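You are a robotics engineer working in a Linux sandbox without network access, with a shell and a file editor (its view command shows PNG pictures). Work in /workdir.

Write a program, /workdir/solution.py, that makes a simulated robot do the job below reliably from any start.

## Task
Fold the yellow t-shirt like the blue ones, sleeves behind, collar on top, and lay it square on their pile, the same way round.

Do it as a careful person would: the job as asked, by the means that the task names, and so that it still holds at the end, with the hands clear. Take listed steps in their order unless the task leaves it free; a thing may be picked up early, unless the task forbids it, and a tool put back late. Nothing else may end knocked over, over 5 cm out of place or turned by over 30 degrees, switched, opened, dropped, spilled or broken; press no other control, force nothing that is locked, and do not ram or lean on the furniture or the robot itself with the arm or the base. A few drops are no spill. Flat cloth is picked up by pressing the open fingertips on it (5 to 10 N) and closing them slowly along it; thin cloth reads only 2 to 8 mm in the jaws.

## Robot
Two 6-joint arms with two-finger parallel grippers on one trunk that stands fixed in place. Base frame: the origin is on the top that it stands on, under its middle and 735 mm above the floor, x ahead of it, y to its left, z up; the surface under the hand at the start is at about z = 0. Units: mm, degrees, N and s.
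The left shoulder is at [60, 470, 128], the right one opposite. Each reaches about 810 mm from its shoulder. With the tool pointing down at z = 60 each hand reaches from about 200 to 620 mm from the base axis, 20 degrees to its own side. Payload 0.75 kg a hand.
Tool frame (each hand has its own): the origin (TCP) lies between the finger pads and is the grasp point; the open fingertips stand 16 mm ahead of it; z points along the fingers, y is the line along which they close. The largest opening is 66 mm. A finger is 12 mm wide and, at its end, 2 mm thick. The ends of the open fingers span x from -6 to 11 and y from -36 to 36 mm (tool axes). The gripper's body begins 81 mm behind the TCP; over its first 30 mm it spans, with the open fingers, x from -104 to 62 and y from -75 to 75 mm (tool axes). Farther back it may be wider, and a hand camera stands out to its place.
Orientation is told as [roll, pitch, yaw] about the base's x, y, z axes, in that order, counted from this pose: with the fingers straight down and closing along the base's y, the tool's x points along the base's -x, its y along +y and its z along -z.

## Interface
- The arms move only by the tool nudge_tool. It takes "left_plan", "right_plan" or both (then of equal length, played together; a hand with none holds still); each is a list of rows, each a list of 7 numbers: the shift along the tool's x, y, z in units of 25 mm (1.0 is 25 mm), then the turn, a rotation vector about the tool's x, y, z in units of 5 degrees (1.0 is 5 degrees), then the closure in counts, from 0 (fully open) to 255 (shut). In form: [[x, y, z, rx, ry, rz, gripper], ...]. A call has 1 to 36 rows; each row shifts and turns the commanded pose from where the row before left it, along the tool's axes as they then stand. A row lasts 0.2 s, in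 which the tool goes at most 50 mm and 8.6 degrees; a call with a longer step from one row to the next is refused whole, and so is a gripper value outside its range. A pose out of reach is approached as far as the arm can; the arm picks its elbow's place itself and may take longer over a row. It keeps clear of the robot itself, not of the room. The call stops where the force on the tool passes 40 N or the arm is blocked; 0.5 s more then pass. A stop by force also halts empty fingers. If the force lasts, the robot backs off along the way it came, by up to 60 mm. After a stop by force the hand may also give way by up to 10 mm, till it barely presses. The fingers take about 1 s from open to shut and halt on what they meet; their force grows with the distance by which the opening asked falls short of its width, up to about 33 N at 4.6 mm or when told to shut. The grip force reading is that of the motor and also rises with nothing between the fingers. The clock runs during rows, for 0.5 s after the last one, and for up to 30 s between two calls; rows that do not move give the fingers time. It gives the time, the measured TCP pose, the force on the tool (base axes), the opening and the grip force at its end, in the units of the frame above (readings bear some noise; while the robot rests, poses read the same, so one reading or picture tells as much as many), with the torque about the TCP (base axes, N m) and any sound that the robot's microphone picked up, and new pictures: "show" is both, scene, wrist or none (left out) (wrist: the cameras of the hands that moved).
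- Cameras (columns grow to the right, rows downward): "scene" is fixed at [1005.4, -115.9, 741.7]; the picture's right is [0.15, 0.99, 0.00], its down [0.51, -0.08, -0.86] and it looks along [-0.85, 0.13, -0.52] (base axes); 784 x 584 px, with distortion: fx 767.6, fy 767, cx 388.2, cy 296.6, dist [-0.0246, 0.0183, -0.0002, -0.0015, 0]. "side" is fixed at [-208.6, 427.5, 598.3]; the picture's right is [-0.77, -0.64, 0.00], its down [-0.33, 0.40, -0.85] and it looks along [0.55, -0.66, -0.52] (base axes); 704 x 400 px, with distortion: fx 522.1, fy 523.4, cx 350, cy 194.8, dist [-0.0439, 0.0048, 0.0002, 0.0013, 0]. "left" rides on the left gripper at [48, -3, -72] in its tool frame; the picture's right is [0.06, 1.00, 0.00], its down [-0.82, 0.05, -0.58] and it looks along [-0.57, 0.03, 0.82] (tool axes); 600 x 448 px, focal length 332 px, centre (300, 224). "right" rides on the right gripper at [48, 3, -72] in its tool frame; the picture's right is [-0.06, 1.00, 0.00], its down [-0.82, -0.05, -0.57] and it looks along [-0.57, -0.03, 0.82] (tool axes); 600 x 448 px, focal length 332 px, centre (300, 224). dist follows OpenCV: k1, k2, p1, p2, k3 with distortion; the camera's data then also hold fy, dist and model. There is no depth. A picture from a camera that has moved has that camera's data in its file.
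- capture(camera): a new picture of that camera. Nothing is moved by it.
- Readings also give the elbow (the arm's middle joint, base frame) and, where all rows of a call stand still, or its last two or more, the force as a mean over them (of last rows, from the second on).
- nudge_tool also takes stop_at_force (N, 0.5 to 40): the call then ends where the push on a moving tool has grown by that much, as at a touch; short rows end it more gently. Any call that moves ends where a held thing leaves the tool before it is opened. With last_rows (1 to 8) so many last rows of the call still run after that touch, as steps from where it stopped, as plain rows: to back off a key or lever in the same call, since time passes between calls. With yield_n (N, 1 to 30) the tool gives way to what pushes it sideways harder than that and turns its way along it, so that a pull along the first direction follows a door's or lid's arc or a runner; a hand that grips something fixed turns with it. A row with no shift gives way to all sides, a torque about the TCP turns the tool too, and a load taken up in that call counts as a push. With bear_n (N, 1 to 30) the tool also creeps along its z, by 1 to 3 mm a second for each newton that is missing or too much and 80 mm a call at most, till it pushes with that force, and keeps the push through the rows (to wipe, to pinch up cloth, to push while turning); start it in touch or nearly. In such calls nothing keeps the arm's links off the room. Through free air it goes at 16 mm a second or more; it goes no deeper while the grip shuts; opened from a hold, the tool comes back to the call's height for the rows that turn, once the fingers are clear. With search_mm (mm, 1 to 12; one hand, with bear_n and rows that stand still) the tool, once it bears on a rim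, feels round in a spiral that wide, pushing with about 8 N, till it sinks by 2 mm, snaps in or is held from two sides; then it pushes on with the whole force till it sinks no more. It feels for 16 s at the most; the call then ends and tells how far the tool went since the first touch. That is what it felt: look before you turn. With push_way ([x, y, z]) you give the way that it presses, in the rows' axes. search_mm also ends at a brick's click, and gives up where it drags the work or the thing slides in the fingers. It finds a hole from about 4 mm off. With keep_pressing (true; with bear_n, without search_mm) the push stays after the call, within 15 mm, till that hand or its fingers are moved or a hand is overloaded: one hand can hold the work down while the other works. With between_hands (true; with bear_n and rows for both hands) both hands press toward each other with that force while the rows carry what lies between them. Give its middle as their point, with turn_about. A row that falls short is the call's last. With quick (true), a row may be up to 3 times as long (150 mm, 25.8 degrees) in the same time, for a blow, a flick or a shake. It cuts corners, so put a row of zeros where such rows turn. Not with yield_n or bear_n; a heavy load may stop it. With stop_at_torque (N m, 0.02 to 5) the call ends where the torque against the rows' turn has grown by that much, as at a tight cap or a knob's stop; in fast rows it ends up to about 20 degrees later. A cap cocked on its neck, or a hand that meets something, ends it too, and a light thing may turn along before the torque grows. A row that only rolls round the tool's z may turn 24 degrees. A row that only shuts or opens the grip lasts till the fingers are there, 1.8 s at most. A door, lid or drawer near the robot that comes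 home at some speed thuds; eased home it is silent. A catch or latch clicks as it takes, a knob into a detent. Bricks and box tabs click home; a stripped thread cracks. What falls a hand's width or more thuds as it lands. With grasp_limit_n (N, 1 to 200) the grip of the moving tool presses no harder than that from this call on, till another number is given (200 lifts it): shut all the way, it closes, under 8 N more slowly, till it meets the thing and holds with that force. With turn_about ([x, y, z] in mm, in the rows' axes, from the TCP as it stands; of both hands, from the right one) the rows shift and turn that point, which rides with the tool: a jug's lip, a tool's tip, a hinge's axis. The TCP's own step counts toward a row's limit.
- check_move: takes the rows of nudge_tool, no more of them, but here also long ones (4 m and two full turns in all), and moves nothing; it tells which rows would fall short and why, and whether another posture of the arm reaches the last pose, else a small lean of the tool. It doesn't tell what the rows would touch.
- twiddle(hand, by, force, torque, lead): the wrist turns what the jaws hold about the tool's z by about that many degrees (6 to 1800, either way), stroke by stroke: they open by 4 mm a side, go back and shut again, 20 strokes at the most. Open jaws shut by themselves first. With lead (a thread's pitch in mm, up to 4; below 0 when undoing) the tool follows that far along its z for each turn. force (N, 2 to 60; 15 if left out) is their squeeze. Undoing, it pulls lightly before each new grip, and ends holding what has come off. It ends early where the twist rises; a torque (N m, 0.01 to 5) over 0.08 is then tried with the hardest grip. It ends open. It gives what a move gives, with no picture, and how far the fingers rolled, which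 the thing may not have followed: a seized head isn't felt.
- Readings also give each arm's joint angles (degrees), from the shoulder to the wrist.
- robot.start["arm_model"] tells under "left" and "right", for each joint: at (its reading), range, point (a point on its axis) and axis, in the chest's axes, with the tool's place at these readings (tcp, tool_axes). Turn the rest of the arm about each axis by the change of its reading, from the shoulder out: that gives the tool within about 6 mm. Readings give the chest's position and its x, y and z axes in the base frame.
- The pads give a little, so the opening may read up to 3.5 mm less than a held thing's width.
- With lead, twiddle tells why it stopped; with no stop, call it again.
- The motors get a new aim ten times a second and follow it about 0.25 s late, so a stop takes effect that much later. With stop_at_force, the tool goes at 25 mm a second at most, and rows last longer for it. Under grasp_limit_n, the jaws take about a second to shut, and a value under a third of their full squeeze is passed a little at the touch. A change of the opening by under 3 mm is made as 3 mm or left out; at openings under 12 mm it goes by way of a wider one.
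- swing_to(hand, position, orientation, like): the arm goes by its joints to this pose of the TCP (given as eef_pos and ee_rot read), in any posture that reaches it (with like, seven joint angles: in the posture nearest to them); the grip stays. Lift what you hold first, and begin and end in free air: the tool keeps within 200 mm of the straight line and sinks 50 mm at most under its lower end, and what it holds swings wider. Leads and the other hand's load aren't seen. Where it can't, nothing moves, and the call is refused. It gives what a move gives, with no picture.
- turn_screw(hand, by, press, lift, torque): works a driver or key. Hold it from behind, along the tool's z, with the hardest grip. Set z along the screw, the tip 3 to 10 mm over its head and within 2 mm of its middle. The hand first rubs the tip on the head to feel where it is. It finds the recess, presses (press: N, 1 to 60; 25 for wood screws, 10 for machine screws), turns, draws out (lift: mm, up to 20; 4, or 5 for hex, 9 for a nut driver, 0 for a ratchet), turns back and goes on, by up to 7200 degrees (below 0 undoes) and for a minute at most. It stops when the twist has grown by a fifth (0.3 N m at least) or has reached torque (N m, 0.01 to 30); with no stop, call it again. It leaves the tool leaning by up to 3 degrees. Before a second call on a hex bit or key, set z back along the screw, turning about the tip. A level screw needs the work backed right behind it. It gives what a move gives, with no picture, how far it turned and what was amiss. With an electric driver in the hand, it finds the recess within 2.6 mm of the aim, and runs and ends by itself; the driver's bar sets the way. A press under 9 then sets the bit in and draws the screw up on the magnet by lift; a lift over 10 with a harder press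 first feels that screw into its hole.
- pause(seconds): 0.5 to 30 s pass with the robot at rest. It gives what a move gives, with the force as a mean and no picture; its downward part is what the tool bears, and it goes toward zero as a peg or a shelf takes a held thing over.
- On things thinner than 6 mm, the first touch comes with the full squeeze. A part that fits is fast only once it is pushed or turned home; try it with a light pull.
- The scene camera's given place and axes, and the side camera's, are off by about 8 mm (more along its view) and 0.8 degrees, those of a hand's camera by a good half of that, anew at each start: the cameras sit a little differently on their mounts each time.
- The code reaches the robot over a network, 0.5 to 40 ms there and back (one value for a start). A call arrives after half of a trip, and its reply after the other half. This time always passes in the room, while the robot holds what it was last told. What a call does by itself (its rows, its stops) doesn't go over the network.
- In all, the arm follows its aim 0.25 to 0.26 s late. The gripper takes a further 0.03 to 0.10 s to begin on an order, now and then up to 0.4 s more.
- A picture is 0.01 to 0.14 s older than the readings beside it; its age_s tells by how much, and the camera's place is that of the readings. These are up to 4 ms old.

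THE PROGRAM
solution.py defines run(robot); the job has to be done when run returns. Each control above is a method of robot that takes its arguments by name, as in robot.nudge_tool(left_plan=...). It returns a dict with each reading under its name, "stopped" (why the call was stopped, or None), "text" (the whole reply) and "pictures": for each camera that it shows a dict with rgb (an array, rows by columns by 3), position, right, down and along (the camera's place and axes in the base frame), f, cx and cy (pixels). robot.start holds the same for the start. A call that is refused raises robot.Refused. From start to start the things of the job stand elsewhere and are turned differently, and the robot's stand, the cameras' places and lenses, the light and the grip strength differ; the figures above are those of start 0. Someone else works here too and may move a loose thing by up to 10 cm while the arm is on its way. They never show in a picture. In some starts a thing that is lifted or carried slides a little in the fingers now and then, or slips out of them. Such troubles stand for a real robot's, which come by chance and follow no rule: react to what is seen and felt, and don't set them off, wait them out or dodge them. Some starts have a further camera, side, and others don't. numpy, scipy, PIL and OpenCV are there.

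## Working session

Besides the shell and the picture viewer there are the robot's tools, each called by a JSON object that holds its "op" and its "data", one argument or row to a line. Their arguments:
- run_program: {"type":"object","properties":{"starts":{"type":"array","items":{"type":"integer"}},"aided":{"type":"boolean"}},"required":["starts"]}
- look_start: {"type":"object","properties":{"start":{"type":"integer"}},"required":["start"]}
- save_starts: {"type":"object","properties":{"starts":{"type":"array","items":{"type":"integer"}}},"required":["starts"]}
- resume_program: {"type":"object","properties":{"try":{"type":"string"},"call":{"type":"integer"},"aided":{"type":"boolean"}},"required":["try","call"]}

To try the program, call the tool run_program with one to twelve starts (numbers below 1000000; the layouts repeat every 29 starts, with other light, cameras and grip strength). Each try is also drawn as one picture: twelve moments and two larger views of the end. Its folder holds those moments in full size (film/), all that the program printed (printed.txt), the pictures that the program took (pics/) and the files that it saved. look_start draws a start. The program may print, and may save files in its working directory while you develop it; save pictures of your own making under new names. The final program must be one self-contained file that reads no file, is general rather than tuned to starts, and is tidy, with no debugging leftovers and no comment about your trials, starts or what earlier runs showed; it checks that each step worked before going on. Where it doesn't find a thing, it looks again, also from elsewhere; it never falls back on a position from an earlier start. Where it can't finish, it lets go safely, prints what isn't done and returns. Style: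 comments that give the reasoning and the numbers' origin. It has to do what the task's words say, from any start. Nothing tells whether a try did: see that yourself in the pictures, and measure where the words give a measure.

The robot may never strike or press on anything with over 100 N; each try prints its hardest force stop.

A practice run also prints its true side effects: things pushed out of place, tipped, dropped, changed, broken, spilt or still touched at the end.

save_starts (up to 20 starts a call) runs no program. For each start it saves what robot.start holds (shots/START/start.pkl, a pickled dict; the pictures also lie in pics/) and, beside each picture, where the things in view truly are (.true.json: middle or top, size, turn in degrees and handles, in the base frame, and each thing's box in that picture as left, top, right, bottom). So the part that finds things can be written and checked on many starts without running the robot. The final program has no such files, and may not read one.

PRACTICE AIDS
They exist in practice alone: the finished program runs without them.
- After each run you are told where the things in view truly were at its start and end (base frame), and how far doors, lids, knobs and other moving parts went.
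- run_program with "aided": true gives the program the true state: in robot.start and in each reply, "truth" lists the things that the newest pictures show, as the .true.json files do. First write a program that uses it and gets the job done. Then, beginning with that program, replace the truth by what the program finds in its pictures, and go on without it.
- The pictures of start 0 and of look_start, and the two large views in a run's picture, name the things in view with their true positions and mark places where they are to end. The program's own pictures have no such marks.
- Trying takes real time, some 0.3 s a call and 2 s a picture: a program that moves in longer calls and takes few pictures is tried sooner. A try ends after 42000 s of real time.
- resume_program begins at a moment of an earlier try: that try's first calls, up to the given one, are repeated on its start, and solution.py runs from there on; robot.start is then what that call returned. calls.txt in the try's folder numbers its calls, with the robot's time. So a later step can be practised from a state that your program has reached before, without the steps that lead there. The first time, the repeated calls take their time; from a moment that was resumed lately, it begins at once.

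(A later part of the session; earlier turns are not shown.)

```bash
            raise Trouble("the blue pile is not in view")
        top = Block(self.mask, earlier and earlier.frame.v)
        self.frame = top.frame
        if not earlier:
            self.height = surface_height(views, top.frame.grid(top.width - 45, top.length - 45), np.arange(10.0, 100, 3))
            self.mask = footprint(views, "blue", self.height)
            top = Block(self.mask)
            # The collar's rib and seams are the only lines on the top, so they tell its end.
            brightness = top_view(views, self.height)[0].sum(2)
            lines = fine_detail(sample(brightness, top.frame.grid(0.55 * top.width, top.length - 36))) ** 2
            third = len(lines) // 3
            self.frame = Frame(top.frame.origin, top.frame.v * np.sign(lines[-third:].mean() - lines[:third].mean()))
        self.width, self.length = top.width, top.length
        tops = self.frame.grid(self.width - 36, self.length - 36, spacing=(self.width - 36) / 4).reshape(-1, 2)
        self.balls = np.c_[tops, np.full(len(tops), self.height - 22), np.full(len(tops), 28)]


'''
s=s.replace(old,new); open(p,'w').write(s)
E
cat > src/e_spread.py <<'E'


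# --------------------------------------------------------- opening the shirt
# The shirt is opened as a person does it: hung up by two points, drawn taut and laid down
# again. Hung by its sleeves it lets the hem fall free; hung by the hem's corners it is flat.

# Sizes of this shirt when it lies flat (origin: middle of the hem).
BODY_WIDTH, BODY_LENGTH, SPAN, ARMPIT, SHOULDERS = 310.0, 430.0, 440.0, 250.0, 395.0
MIDDLE = np.array([330.0, 0.0])       # where both hands reach well


def densely(corners, spacing=15.0):
    """Points along a chain of straight lines."""
    return np.vstack([np.linspace(a, b, int(np.linalg.norm(np.subtract(b, a)) / spacing) + 2)
                      for a, b in zip(corners, corners[1:])])


def both_sides(points):
    return np.vstack([points, np.multiply(points, [-1, 1])])


# The outline leaves out the sleeves, which may lie any way.
FLAT_OUTLINE = both_sides(np.vstack([densely([(0, 0), (BODY_WIDTH / 2, 0), (BODY_WIDTH / 2, ARMPIT - 40)]),
                                     densely([(125, SHOULDERS), (50, BODY_LENGTH), (0, BODY_LENGTH - 14)], 8.0)]))


def fit_flat(mask, starts, outline=FLAT_OUTLINE):
    """The frame in which the flat shirt's outline fits the patch best, and the mean miss (rms, mm).
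    starts: guesses of the shirt's middle and the bearing of its collar."""
    distance, outline = signed_distance(mask), outline - [0, BODY_LENGTH / 2]

    def misses(change, start):
        pose = start + change
        return ndimage.map_coordinates(distance, cells(Frame(pose[:2], heading(pose[2])).place(outline)).T[::-1],
                                       order=1, mode="nearest")

    fits = [(least_squares(misses, np.zeros(3), loss="soft_l1", f_scale=5.0, x_scale=[10, 10, 3], max_nfev=40,
                           args=(start,)), start) for start in np.array(starts)]
    best, start = min(fits, key=lambda fit: fit[0].cost)
    pose = start + best.x
    centre = Frame(pose[:2], heading(pose[2]))
    return Frame(centre.place((0, -BODY_LENGTH / 2)), centre.v), np.sqrt(np.mean(best.fun ** 2))


def reach_cost(hand, xy):
    """Upright fingers reach the table from 230 to 560 mm from the shoulder; leaning, to 700."""
    distance = np.linalg.norm(xy - shoulder(hand)[:2], axis=-1)
    return (short_of(distance, 260) / 25) ** 2 + (short_of(-distance, -560) / 45) ** 2 + IMPOSSIBLE * (distance > 700)


def hand_at(frame, side):
    return "left" if side * frame.u[1] > 0 else "right"


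def lay_spot(table, width, depth, directions, by_hem):
    """The best place to lay the hanging shirt: a frame whose origin is where the hands end
    up, and whose v runs along the cloth that trails behind them."""
    origins = np.stack(np.meshgrid(np.arange(60, 660, 10), np.arange(-300, 301, 15)), -1).reshape(-1, 1, 2)
    half = BODY_WIDTH / 2
    cloth = [(u, v) for u in np.linspace(-half, half, 7) for v in np.linspace(0, depth - 40, 8)]
    cloth += both_sides([(SPAN / 2, depth - 75), (SPAN / 2 - 20, depth - 160)] if by_hem else
                        [(width / 2, 0), (width / 2 - 30, 70)]).tolist()
    spots = []
    for direction in directions:
        frame = Frame((0, 0), heading(direction))

        def laid(*points):
            return origins + frame.place(points)

        room = sample(table.room, laid(*cloth, (0, depth))).min(1)
        cost = (short_of(room, 45) / 25) ** 2 + (short_of(room, 12) / 3) ** 2
        cost += (short_of(table.inside(laid(*cloth)).min(1), 20) / 8) ** 2
        for side in (-1, 1):
            hand, held = hand_at(frame, side), laid((side * width / 2, 0), (side * width / 2, depth + 20))
            cost += reach_cost(hand, held) @ [1, 0.3]
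            cost += (short_of(np.minimum(sample(table.room, held[:, 0]), table.inside(held[:, 0])), 60) / 20) ** 2
            if by_hem:
                # The folds: the hem is carried up, and each side is best taken by both hands.
                cost += reach_cost(hand, laid((side * 70, 0), (side * 70, depth - 15))).sum(1)
                cost += (short_of(sample(table.free, laid((side * 15, 0))[:, 0]), 62) / 6) ** 2
                pair = laid((side * half, 20), (side * (SPAN / 2 - 15), depth - 110))
                cost += np.min([reach_cost(a, pair[:, 0]) + reach_cost(b, pair[:, 1])
                                for a, b in itertools.permutations(HANDS)], axis=0).clip(0, 12) / 2
            else:
                cost += reach_cost(hand, laid((side * half, depth - 60))[:, 0])
        start = laid((0, depth + 40))[:, 0]
        cost += (short_of(np.linalg.norm(start, axis=1), 80) / 10) ** 2 + (short_of(start[:, 0], 60) / 10) ** 2
        cost += (np.sin(np.radians(direction)) / 0.4) ** 2
        spots.append((cost.min(), Frame(origins[cost.argmin(), 0], frame.v)))
    return min(spots, key=lambda spot: spot[0])[1]


def near_bearing(degrees, near, period=360.0):
    return near + (degrees - near + period / 2) % period - period / 2


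def laying_stops(frame, u, depth, drag, closing, z=10.0):
    """Stops that lay hanging cloth on the table, for a hand at u in the frame. The lower end touches
    down while the hand already moves along, and it goes farther than it sinks, so that the cloth is
    drawn out straight. closing: the hand's present closing direction."""
    closing = near_bearing(bearing(frame.v), closing, 180)
    pitch = 35 * np.sign(heading(closing) @ frame.v)
    return [stop(frame.place((u, depth + drag)), depth + 25, closing),
            stop(frame.place((u, depth + drag - 50)), depth - 30, closing),
            stop(frame.place((u, 45)), z + 30, closing, pitch, 1.0)] + \
        withdrawal(frame.place((u, 0)), z, closing, pitch, -15 * frame.v)


def edge_grips(corners, outline, bite):
    """Pinches across the line between two corners, 15 mm in from its ends. The inner fingertip comes
    down on the cloth, bite mm from its edge, and the outer one beside it. Returns them and the opening."""
    along = unit(corners[1] - corners[0])
    inward = across(along) * np.sign(across(along) @ (outline.mean(0) - corners[0]))
    return [(corner + 15 * way * along + (bite - 10) / 2 * inward, bearing(inward))
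            for corner, way in zip(corners, (1, -1))], bite + 10


def tip_grips(outline, bite):
    """Pinches on the two points of a heap that lie farthest apart, which mostly are its sleeves."""
    apart = np.linalg.norm(outline[:, None] - outline, axis=2)
    ends = outline[list(np.unravel_index(apart.argmax(), apart.shape))]
    along = unit(ends[1] - ends[0])
    return [(end + (bite - 13) * way * along, bearing(along) + 90) for end, way in zip(ends, (1, -1))], 40.0


def hang_and_lay(bench, grips, opening, directions, by_hem):
    """Hangs the shirt up by two pinches, draws it taut and lays it down with its trailing end
    toward one of the directions. Returns the frame it was laid in and the taut width."""
    arms, table = bench.arms, bench.table
    depth = BODY_LENGTH - (15 if by_hem else 60)
    apart = np.linalg.norm(grips[0][0] - grips[1][0])
    taut = BODY_WIDTH - 10 if by_hem else SPAN - 20
    spot = lay_spot(table, taut, depth, directions, by_hem)

    def laying(hand, spot, width):
        return laying_stops(spot, SIDE[hand] * np.sign(spot.u[1]) * width / 2, depth, 45, 0.0)

    plans = []
    for order in itertools.permutations(grips):
        line = order[0][0] - order[1][0]
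        if line[1] > -0.3 * apart:       # else the arms would cross
            ways = {}
            for hand, (xy, closing) in zip(HANDS, order):
                closing = near_bearing(closing, bearing(line) - 90, 180)
                # The laying is planned along, so that the wrists start from a posture that allows it.
                ways[hand] = approach(xy, closing) + [stop(xy, 70, closing)] + [
                    stop(MIDDLE + [0, SIDE[hand] * width / 2], depth + 30, 0) for width in (min(apart, taut), taut)
                ] + laying(hand, spot, taut)
            plans.append(Plan(ways, table))
    plan = min(plans, key=lambda plan: plan.cost)
    if plan.cost >= IMPOSSIBLE:
        return fetch(bench, min((xy for xy, _ in grips), key=lambda xy: np.linalg.norm(xy - MIDDLE)))
    bench.pinch(plan, opening)
    plan.follow(arms, PINCHED + 2)
    width = pull_taut(arms, SPAN + 30) - 4
    spot = lay_spot(table, width, depth, directions, by_hem)
    ways = {hand: [stop(tip, tip[2], 0)] + laying(hand, spot, width) for hand, tip in tips(arms).items()}
    bench.lay_down(Plan(ways, table, {hand: arms.joints(hand) for hand in HANDS}), 30.0)
    return spot, width


def fetch(bench, xy):
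    """Takes the shirt to the middle of the table with one hand, by a place at its edge."""
    centre, pile = MAP_POINTS[bench.mask].mean(0), bench.table.pile
    closing, on_pile = bearing(centre - xy), sample(bench.table.room, xy) < 0
    way = unit(MIDDLE - centre)
    stops = approach(xy, closing, on_pile * (pile.height + 2)) + [stop(xy, 200, closing), stop(MIDDLE - 60 * way, 200, closing)]
    plan = bench.plan([stops + withdrawal(MIDDLE + 110 * way, 30, closing, 0, 0)], 40.0)
    bench.pinch(plan, 44.0, 0 if on_pile else 6.0)
    bench.lay_down(plan, 40.0)
    return None, 0.0


def open_out(bench, spot=None):
    """Lays the shirt flat and face down. Returns its frame. spot: a frame whose v points to the
    end that is to be taken first, if that is known."""
    # Folding turns the collar round, so it has to start out pointing against the pile's.
    forward = 0 if bench.table.pile.frame.v[0] < 0 else 180
    width, repeats, misses = 0.0, 0, 0
    for attempt in range(12):
        bench.look()
        outline, bite = bench.outline, 24 + 5 * (misses % 3)
        if area(bench.mask & (bench.table.room < -10)) > 90 ** 2:
            spot, width = fetch(bench, min(outline, key=lambda xy: np.linalg.norm(xy - MIDDLE)))
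            continue

        def corners(frame, *ways):
            return [outline[np.argmax(frame.local(outline) @ way)] for way in ways]

        middle = MAP_POINTS[bench.mask].mean(0)
        frame, miss = fit_flat(bench.mask, [[*middle, direction] for direction in range(0, 360, 30)])
        if miss < 8 + 2 * repeats and not bench.face_up():
            return frame
        by_hem = True
        if miss < 20 and repeats < 3:
            # Nearly flat: once more by the hem, and the other way over if the print shows.
            grips = edge_grips(corners(frame, (-1, -1.2), (1, -1.2)), outline, bite)
            if abs(frame.v[0]) > 0.4:
                forward = 0 if (frame.v[0] > 0) != bench.face_up() else 180
            repeats += 1
        elif spot is None:
            grips, by_hem = tip_grips(outline, bite), False
        elif BODY_WIDTH - 45 < width < BODY_WIDTH + 35 or width > SPAN + 22:
            # It hung by a side or a diagonal. Then the hem, or both cuffs, lie along one flank.
            side = -np.sign(spot.local(MIDDLE)[0] or 1) * -1
            grips, repeats = edge_grips(corners(spot, (side, -1), (side, 1)), outline, bite), 0
        else:
            grips, by_hem = edge_grips(corners(spot, (-1, 1.2), (1, 1.2)), outline, bite), width > 0
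        directions = np.arange(-50, 51, 10) + (forward if by_hem else np.array([[0], [180]]))
        try:
            spot, width = hang_and_lay(bench, *grips, directions.ravel(), by_hem)
        except Trouble:
            bench.let_go()
            misses += 1
    raise Trouble("the shirt could not be laid flat")
E
sed -i 's/side = -np.sign(spot.local(MIDDLE)\[0\] or 1) \* -1/side = 1 if spot.local(MIDDLE)[0] > 0 else -1/' src/e_spread.py
cat > src/f_fold.py <<'E'


# ------------------------------------------------------------------ folding

def folding_stops(start, end, closing, z_end):
    """Stops that pinch cloth at start and turn it over to end, along a low arch that keeps it
    just slack. Toward the end the fingers point back at the fold, so that the flap lies flat."""
    way, reach = unit(end - start), np.linalg.norm(end - start) / 2
    back = -35 * heading(closing) @ way
    arch = [stop(start + way * reach * along, z_end + 0.8 * reach * up, closing, back * share, 1.0)
            for along, up, share in ((0.45, 0.65, 0), (1.0, 1.0, 0.2), (1.55, 0.65, 0.8))]
    return approach(start, closing) + arch + withdrawal(end, z_end, closing, back, 12 * way)


def crease(pile, v):
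    """How far from the middle a side is folded. At the shoulders that gives the pile's width. At the
    hem it is 12 mm less: a narrower flap would spring open, and this half has to stay hidden."""
    return pile.width / 2 + np.interp(v, [0, SHOULDERS], [-9, 3])


def loose_ends(bench, frame, side, bite):
    """Where to pinch the sleeve and the hem's corner of one side, as far as they lie beyond the crease."""
    outline = frame.local(bench.outline)
    beyond = side * outline[:, 0] - crease(bench.table.pile, outline[:, 1])
    upper, lower, ends = outline[:, 1] > ARMPIT - 40, outline[:, 1] < 90, []
    if beyond[upper].max() > 22:
        outermost = outline[upper & (beyond > beyond[upper].max() - 18)]
        ends.append(outermost[np.argmin(np.abs(outermost[:, 1] - outermost[:, 1].mean()))])
    if beyond[lower].max() > 22:
        v = outline[np.argmax(outline @ [side, -1.2]), 1] + 18
        ends.append(np.array([side * np.max(side * outline[np.abs(outline[:, 1] - v) < 6, 0]), v]))
    return [end - [side * (bite - 10) / 2, 0] for end in ends]


def fold_side(bench, frame, side):
    """Folds one side with its sleeve onto the back: with both hands at once where they
    reach, else the sleeve first. Returns the shirt's frame after that."""
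    pile, misses = bench.table.pile, 0
    unmoved = FLAT_OUTLINE[(np.abs(FLAT_OUTLINE[:, 0]) < 70) | (FLAT_OUTLINE[:, 0] > 0) & (side < 0)]
    for attempt in range(5):
        bite = 24 + 5 * misses
        ends = loose_ends(bench, frame, side, bite)
        if not ends:
            break
        ways = [folding_stops(frame.place((u, v)), frame.place((2 * side * crease(pile, v) - u, v)), bearing(frame.u), 14)
                for u, v in ends]
        plan = bench.plan(ways)
        if plan.cost > 300 and len(ways) > 1:
            plan = bench.plan(ways[:1])
        try:
            bench.pinch(plan, bite + 10)
            bench.lay_down(plan)
        except Trouble:
            bench.let_go()
            misses += 1
        bench.look()
        starts = [[*frame.place((u, BODY_LENGTH / 2 + v)), bearing(frame.v)]
                  for u, v in ((0, 0), (60, 0), (-60, 0), (0, 60), (0, -60))]
        frame, miss = fit_flat(bench.mask, starts, unmoved)
        if miss > 20:
            raise Trouble("the shirt got rumpled while a side was folded")
    return frame


def until_done(bench, act, done, failure, height):
    """Acts and looks until the step is seen to be done. After a trouble the next pinch takes more cloth."""
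    for bite in (24, 30, 36):
        try:
            act(bite)
        except Trouble:
            bench.let_go()
        bench.look(height)
        if done():
            return
    raise Trouble(failure)


def fold_in_half(bench, forward):
    """Carries the hem up to the collar. The front of the chest stays on the table and so stays smooth."""
    def act(bite):
        strip = Block(bench.mask, forward)
        frame, corners = strip.frame, [strip.corner(side, -1) for side in (-1, 1)]
        grips, opening = edge_grips(frame.place(corners), bench.outline, bite)
        half = np.linalg.norm(grips[0][0] - grips[1][0]) / 2 + 2
        # The hem ends just short of the collar's top; turning the packet over draws it back further.
        ways = [folding_stops(xy, frame.place((side * half, strip.reach[3] - 25)), bearing(frame.v), 22)
                for side, (xy, _) in zip((-1, 1), grips)]
        plan = bench.plan(ways, 35.0)
        bench.pinch(plan, opening)
        bench.lay_down(plan)

    def folded():
        return Block(bench.mask, forward).length < BODY_LENGTH - 60

    check_size(bench, forward, BODY_LENGTH - 10, "the sides are not folded straight")
    until_done(bench, act, folded, "the hem could not be picked up", 12.0)
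    check_size(bench, forward, bench.table.pile.length, "the shirt did not fold in half")


def check_size(bench, forward, length, failure):
    """Gives up on a fold that later steps cannot make neat any more."""
    block, pile = Block(bench.mask, forward), bench.table.pile
    if abs(block.width - pile.width) > 28 or abs(block.length - length) > 32 or block.reach[[0, 2]].sum() > pile.width + 60:
        raise Trouble(failure)


def turn_over(bench, forward):
    """Lifts the packet by the corners of its fold and lays it down face up, where the drag to the
    pile can start. Returns the direction of its collar."""
    spot = run_up_spot(bench.table, -forward)

    def act(bite):
        packet = Block(bench.mask, forward)
        frame, depth = packet.frame, packet.reach[[1, 3]].sum() - 10
        grips, opening = edge_grips(frame.place([packet.corner(side, -1) for side in (-1, 1)]), bench.outline, bite + 4)
        half = np.linalg.norm(grips[0][0] - grips[1][0]) / 2 + 2
        fold_edge, closing = Frame(spot.place((0, 5 - depth / 2)), spot.v), bearing(frame.v)
        ways = [approach(xy, closing, 2) + [stop(xy + 45 * frame.v, 100, closing, 0, 1.0),
                                            stop(xy + 0.7 * depth * frame.v, depth + 35, closing)]
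                + laying_stops(fold_edge, -side * half, depth, 35, closing, 20) for side, (xy, _) in zip((-1, 1), grips)]
        plan = bench.plan(ways, 30.0)
        bench.pinch(plan, opening + 6)
        bench.lay_down(plan)

    until_done(bench, act, bench.face_up, "the packet could not be turned over", 12.0)
    check_size(bench, spot.v, bench.table.pile.length + 5, "the packet came apart as it was turned over")
    return spot.v
E
cat > src/g_drag.py <<'E'


# ----------------------------------------------------------------- stacking
# The pile is mostly beyond one hand's reach, and a packet that hangs from one pinch buckles. So it
# is dragged, by a corner of its fold: that holds all layers, and the edges trail up onto the pile.

FRICTION_RADIUS = 78.0        # mean distance of a packet's underside from its middle
GRIPS = np.array([[-82.0, -100.0], [82.0, -100.0]])
PACKET_POINTS = np.array([(u, v) for u in (-92, 0, 92) for v in (-112, 0, 112)])


def turn_rate(grip):
    """Degrees that the packet turns for each mm that this point of it is drawn sideways."""
    radius = np.linalg.norm(grip)
    return np.degrees(radius / (radius ** 2 + FRICTION_RADIUS ** 2))


def drag_costs(table, packet, grip, paths):
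    """Follows the packet along paths of its point grip. Returns its bearings on the way, the
    places of PACKET_POINTS, and a cost for slanting pulls, for obstacles and for length."""
    steps = np.diff(paths, axis=1)
    turned, slants = [np.full(len(paths), bearing(packet.v))], []
    for step in np.moveaxis(steps, 1, 0):
        slants.append(near_bearing(bearing(step.T) - turned[-1] - bearing(grip) + 90, 0))
        turned.append(turned[-1] + turn_rate(grip) * np.sin(np.radians(slants[-1])) * np.linalg.norm(step, axis=1))
    turned, offsets = np.transpose(turned), PACKET_POINTS - grip
    v = np.moveaxis(heading(turned), 0, -1)[..., None, :]
    points = paths[:, :, None] + offsets[:, :1] * v[..., ::-1] * [1, -1] + offsets[:, 1:] * v
    # Cloth cannot be pushed, so the pull must not slant too far from the packet's diagonal.
    cost = (short_of(-np.abs(slants), -50).max(0) / 10) ** 2 + np.linalg.norm(steps, axis=2).sum(1) / 200
    cost += (short_of(sample(table.free, points[:, 3:]).min((1, 2)), 5) / 6) ** 2
    cost += (short_of(table.inside(points).min((1, 2)), -25) / 10) ** 2
    return turned, points, cost


def drag_path(table, packet, grip, goal):
    """The best curve along which to drag the packet into the frame goal: its cost, places and bearings."""
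    start, end = packet.place(grip), goal.place(grip)
    out, home, span = bearing(start - packet.origin), bearing(end - goal.origin), np.linalg.norm(end - start)
    bends = np.array([(start + a * span * heading(out + b), end - c * span * heading(home + d)) for a, b, c, d in
                      itertools.product((0.1, 0.35, 0.7), range(-75, 76, 25), (0.2, 0.35, 0.5, 0.7, 0.9), range(-84, 85, 12))])
    t = np.linspace(0, 1, 25)[:, None]
    paths = (1 - t) ** 3 * start + 3 * t * (1 - t) * ((1 - t) * bends[:, :1] + t * bends[:, 1:]) + t ** 3 * end
    turned, points, cost = drag_costs(table, packet, grip, paths)
    askew = near_bearing(turned - bearing(goal.v), 0)
    cost += (askew[:, -1] / 2) ** 2 + ((askew / 12) ** 2 * sample(table.pile.mask, points).mean(2)).mean(1)
    best = cost.argmin()
    return cost[best], paths[best], turned[best]


def run_up_cost(table, centres, direction):
    """A quick guess at how awkward the drag to the pile is for packets at these places."""
    frame, goal, costs = Frame((0, 0), heading(direction)), table.pile.frame, []
    for grip in GRIPS:
        way = goal.place(grip) - centres - frame.place(grip)
        first, last = (near_bearing(bearing(way.T) - bearing(f.place(grip) - f.origin), 0) for f in (frame, goal))
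        costs.append((first / 25) ** 2 + (last / 15) ** 2 + np.linalg.norm(way, axis=-1) / 200)
    return np.min(costs, axis=0)


def run_up_spot(table, forward):
    """Where to lay the packet, with its collar within 40 degrees of forward, so that both
    hands reach its fold and the drag to the pile is easy."""
    centres = np.stack(np.meshgrid(np.arange(120, 560, 15), np.arange(-300, 301, 15)), -1).reshape(-1, 1, 2)
    spots = []
    for direction in bearing(forward) + np.arange(-40, 41, 10):
        frame = Frame((0, 0), heading(direction))
        cloth = centres + frame.place([*PACKET_POINTS, (-80, 150), (80, 150)])
        cost = (short_of(sample(table.room, cloth).min(1), 20) / 8) ** 2 + (short_of(table.inside(cloth).min(1), 15) / 8) ** 2
        for side in (-1, 1):
            held = centres + frame.place([(side * 75, -110), (side * 75, 140)])
            cost += reach_cost(hand_at(frame, side), held) @ [1, 0.3]
            cost += (short_of(sample(table.free, held).min(1), 70) / 15) ** 2
            cost += (short_of(np.minimum(sample(table.room, held[:, 0]), table.inside(held[:, 0])), 60) / 15) ** 2
        for best in np.argsort(cost + run_up_cost(table, centres[:, 0], direction))[[0, 6]]:
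            spot = Frame(centres[best, 0], frame.v)
            spots.append((cost[best] + min(drag_path(table, spot, grip, table.pile.frame)[0] for grip in GRIPS), spot))
    return min(spots, key=lambda spot: spot[0])[1]


def turning_path(table, packet, grip):
    """An arc on the open table that leaves the packet better placed for the drag to the pile."""
    t, paths = np.linspace(0, 1, 25), []
    for slant, length in itertools.product((-80, -65, -45, -20, 0, 20, 45, 65, 80), range(100, 451, 50)):
        ways = bearing(packet.place(grip) - packet.origin) + slant + turn_rate(grip) * np.sin(np.radians(slant)) * length * t
        paths.append(packet.place(grip) + np.cumsum(heading(ways).T * length / 24, axis=0) - heading(ways[0]) * length / 24)
    turned, points, cost = drag_costs(table, packet, grip, np.array(paths))
    cost += (short_of(sample(table.room, points[:, 6:]).min((1, 2)), 10) / 5) ** 2
    cost += [3 * run_up_cost(table, end[4], direction) for end, direction in zip(points[:, -1], turned[:, -1])]
    best = cost.argmin()
    return cost[best], paths[best], turned[best]


def drag(bench, packet, path, turned, bite):
    """Pinches the packet's corner at the path's start and draws it along, 30 mm above the pile."""
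    pile, near = bench.table.pile, signed_distance(bench.table.pile.mask)
    closing, on_pile = bearing(packet.origin - path[0]), sample(near, path[0]) < 12
    stops = approach(path[0], closing, pile.height + 26 - bite if on_pile else 2)
    for xy, direction in zip(path[2:-1:2], turned[2:-1:2]):
        z = np.interp(sample(near, xy), [30, 130], [pile.height + 30, 25])
        stops.append(stop(xy, z, closing + direction - turned[0], min(35, np.linalg.norm(xy - path[0]) / 2), 1.0))
    closing, pitch = stops[-1][3:5]
    z = 18 + pile.height * (sample(near, path[-1]) < 12)
    plan = bench.plan([stops + withdrawal(path[-1], z, closing, pitch, -22 * heading(closing))], 30.0)
    bench.pinch(plan, bite + 20, 0 if on_pile else 6.0)
    bench.lay_down(plan, 26.0)


def fold_corners(packet):
    """The two points by which a packet can be dragged: 12 mm inside the corners of its fold."""
    return [packet.corner(side, -1) + 12 * unit([-side, 1]) for side in (-1, 1)]


def stack(bench, forward):
    """Drags the packet onto the pile."""
    for attempt in range(6):
        packet = Block(bench.mask, forward)
        if np.linalg.norm(packet.frame.origin - bench.table.pile.frame.origin) < 110:
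            return
        bench.table = Table(bench.table.limits, Pile(bench.eyes.inspect(bench.table.pile.frame.origin), bench.table.pile))
        ways = [drag_path(bench.table, packet.frame, grip, bench.table.pile.frame) for grip in fold_corners(packet)]
        if min(way[0] for way in ways) > 120 and attempt < 3:
            ways = [turning_path(bench.table, packet.frame, grip) for grip in fold_corners(packet)]
        _, path, turned = min(ways, key=lambda way: way[0])
        try:
            drag(bench, packet.frame, path, turned, 24 + 4 * attempt)
            forward = heading(turned[-1])
        except Trouble:
            bench.let_go()
        bench.look(12.0)
    raise Trouble("the packet could not be brought to the pile")
E
cat > dev/e11.py <<'E'
import traceback
def instrument(robot):
    look,plan,unlike,pinch,let_go=Bench.look,Bench.plan,Bench.unlike,Bench.pinch,Bench.let_go; n=[0]; G=globals()
    def look2(s,height=4.0,views=None):
        views=views or s.eyes.survey(); n[0]+=1; stage=sys._getframe(1).f_code.co_name
        if stage=='until_done': stage=sys._getframe(2).f_code.co_name
        vdump(f'v_{n[0]:02d}_{stage}',views); look(s,height,views); b=Block(s.mask); t=shirt_truth(robot)
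        log('LOOK',n[0],stage,'call',robot.n,'area',round(area(s.mask)/100),'print',round(area(s.printed)/100),'block',round(b.width),round(b.length),b.reach.round(),round(b.fill,2),t and [t['own_corners'],t['neck']])
    def pinch2(s,p,*a):
        log('PLAN',round(p.cost),{h:w[0,:2].round() for h,w in p.stops.items()})
        try: pinch(s,p,*a)
        finally: log('PINCH',{h:s.arms.width(h) for h in p.paths})
    def unlike2(s,h,xy): r=unlike(s,h,xy); log('UNLIKE',round(r,2)); return r
    def let_go2(s): log('TROUBLE',repr(sys.exc_info()[1]),[f.name for f in traceback.extract_tb(sys.exc_info()[2])]); let_go(s)
    Bench.look,Bench.unlike,Bench.pinch,Bench.let_go=look2,unlike2,pinch2,let_go2
    def wrap(name,show):
        f=G[name]
        def g(*a,**k): t=time.process_time(); r=f(*a,**k); log(name.upper(),show(r),f'({time.process_time()-t:.1f}s)'); return r
        G[name]=g
    fr=lambda f:f'{f.origin.round()} {bearing(f.v):.0f}'
    wrap('fit_flat',lambda r:f'{fr(r[0])} {r[1]:.1f}'); wrap('pull_taut',round); wrap('lay_spot',fr); wrap('run_up_spot',fr); wrap('loose_ends',lambda r:np.round(r).tolist())
    d=G['drag']
    def drag2(b,packet,path,turned,bite): log('DRAG',fr(packet),'->',fr(b.table.pile.frame),path[::4].round().tolist(),turned[::4].round()); d(b,packet,path,turned,bite)
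    G['drag']=drag2
def cached_bench(robot):
    robot,arms,eyes=setup(robot); instrument(robot); b=Bench(robot); b.arms,b.eyes=arms,eyes
    views=eyes.survey(); close=eyes.inspect(Pile(views).frame.origin); vdump('v_pile',close); b.table=Table(table_limits(views),Pile(close)); p=b.table.pile
    log('PILE',p.frame.origin.round(),round(bearing(p.frame.v)),p.width,p.length,p.height,b.table.limits.tolist()); return robot,b
def run(robot):
    robot,bench=cached_bench(robot)
    try:
        frame=open_out(bench)
        for side in (-1,1): frame=fold_side(bench,frame,side)
        fold_in_half(bench,frame.v)
        stack(bench,turn_over(bench,frame.v))
        P=bench.table.pile; bench.look(P.height+10,bench.eyes.inspect(P.frame.origin)); b=Block(bench.mask,P.frame.v); L=P.frame.local(bench.outline)
        log('END',P.frame.local(b.frame.origin).round(),round(near_bearing(bearing(b.frame.v)-bearing(P.frame.v),0)),L.min(0).round(),L.max(0).round())
    except Exception: log(traceback.format_exc())
E
python - <<'E'
p='/workdir/dev/harness.py'; s=open(p).read()
s=s.replace("views,share=eyes.calibrate(); log('calib',share,len(views)","views=eyes.calibrate(); log('calib',len(views)")
s=s.replace("if not re.match(r'(t:|","if not re.match(r'(stops so far|t:|")
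open(p,'w').write(s)
E
cat > /tmp/t4.py <<'E'
import sys; sys.path.insert(0,'/workdir/dev')
from load import *
for s in (0,1,3,4,8,9,10,11,13,19,20,26):
    d=f'/workdir/runs/011_start{s}/'; v=vload(d+'v_0.pkl'); p=Pile(v); t=start_truth(s)['pile']; T=Table(table_limits(v),p)
    o=f'{s} pile {(p.frame.origin-t["centre"][:2]).round()} {near_bearing(bearing(p.frame.v)-t["yaw"]-90,0):.0f} {p.width} {p.length} {p.height}' if 'yaw' in t else str(t)
    if os.path.exists(d+'v_pile.pkl'): q=Pile(vload(d+'v_pile.pkl')); o+=f' | close {(q.frame.origin-t["centre"][:2]).round()} {bearing(q.frame.v)-bearing(p.frame.v):.0f} {q.width} {q.length} {q.height}'
    fw=0 if p.frame.v[0]<0 else 180; S=lay_spot(T,300,415,np.arange(-50,51,10)+fw,True); t0=time.time(); K=run_up_spot(T,-S.v)
    c=min((drag_path(T,K,g,p.frame) for g in GRIPS),key=lambda x:x[0])
    m=[footprint(vload(d+f'v_{k}.pkl'),'shirt',4) for k in (1,2)]; fits=[fit_flat(x,[[*MAP_POINTS[x].mean(0),a] for a in range(0,360,30)]) for x in m]
    print(o,'| lay',S.origin,round(bearing(S.v)),'run',K.origin,round(bearing(K.v)),round(c[0]),f'{time.time()-t0:.0f}s',[(round(bearing(f.v)),round(r,1)) for f,r in fits])
E
python /tmp/t4.py
```

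```text
0 pile [3. 1.] 1 172.0 199.0 43.0 | close [-3. -1.] -1 174.0 205.0 34.0 | lay [510.  15.] 170 run [330. -45.] 20 2 2s [(107, np.float64(29.4)), (171, np.float64(5.3))]
1 pile [ 5. -2.] 1 171.0 205.0 43.0 | close [ 5. -0.] -0 173.00000000000006 206.0 34.0 | lay [110.   0.] 0 run [180. -75.] -140 33 2s [(0, np.float64(71.5)), (3, np.float64(18.8))]
3 pile [1. 2.] 1 172.0 205.0 40.0 | close [-2.  0.] 0 173.0 201.0 37.0 | lay [480.   0.] 160 run [360.  15.] 0 2 2s [(82, np.float64(31.3)), (173, np.float64(3.0))]
4 pile [ 4. 10.] -2 175.0 218.0 10.0 | lay [110.   0.] 0 run [120. -75.] -140 99 2s [(-108, np.float64(31.6)), (-1, np.float64(5.4))]
8 pile [11. -6.] 0 171.0 199.0 40.0 | close [ 9. -5.] 0 174.0 205.0 34.0 | lay [100. -45.] 0 run [135. -90.] -140 17 2s [(106, np.float64(66.0)), (1, np.float64(3.6))]
9 pile [-2.  3.] 1 172.0 205.0 34.0 | close [-5. -3.] 1 172.0 202.99999999999997 34.0 | lay [490.  30.] 160 run [375.   0.] -10 2 2s [(83, np.float64(59.0)), (165, np.float64(5.8))]
10 pile [1. 5.] 1 171.0 200.0 40.0 | close [-1.  5.] 0 173.0 203.0 31.0 | lay [490.   0.] 160 run [420. -15.] 0 3 2s [(-51, np.float64(56.4)), (166, np.float64(8.5))]
11 pile [-0.  3.] 2 174.0 199.0 40.0 | close [1. 3.] -1 171.0 202.0 34.0 | lay [110.   0.] 0 run [210.  75.] -160 3 3s [(-103, np.float64(28.1)), (2, np.float64(5.6))]
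13 pile [ 1. -0.] 1 171.0 204.0 40.0 | close [-5. -9.] -0 174.0 201.0 34.0 | lay [510.  45.] 170 run [345.  15.] -10 2 2s [(61, np.float64(28.7)), (168, np.float64(6.8))]
19 pile [1. 0.] 0 172.0 204.0 37.0 | close [ 3. -0.] 1 174.0 206.0 28.0 | lay [110.   0.] 0 run [210.  75.] -160 2 3s [(-103, np.float64(30.9)), (-3, np.float64(7.4))]
20 pile [ 1. -2.] 0 172.0 201.0 37.0 | lay [110.   0.] 0 run [225.  45.] -170 2 3s [(-12, np.float64(66.9)), (1, np.float64(9.2))]
26 pile [0. 5.] 2 172.0 204.0 37.0 | close [-2.  3.] -1 172.0 202.0 34.0 | lay [520.  45.] 150 run [390.  75.] -20 2 3s [(82, np.float64(32.7)), (148, np.float64(3.4))]
```

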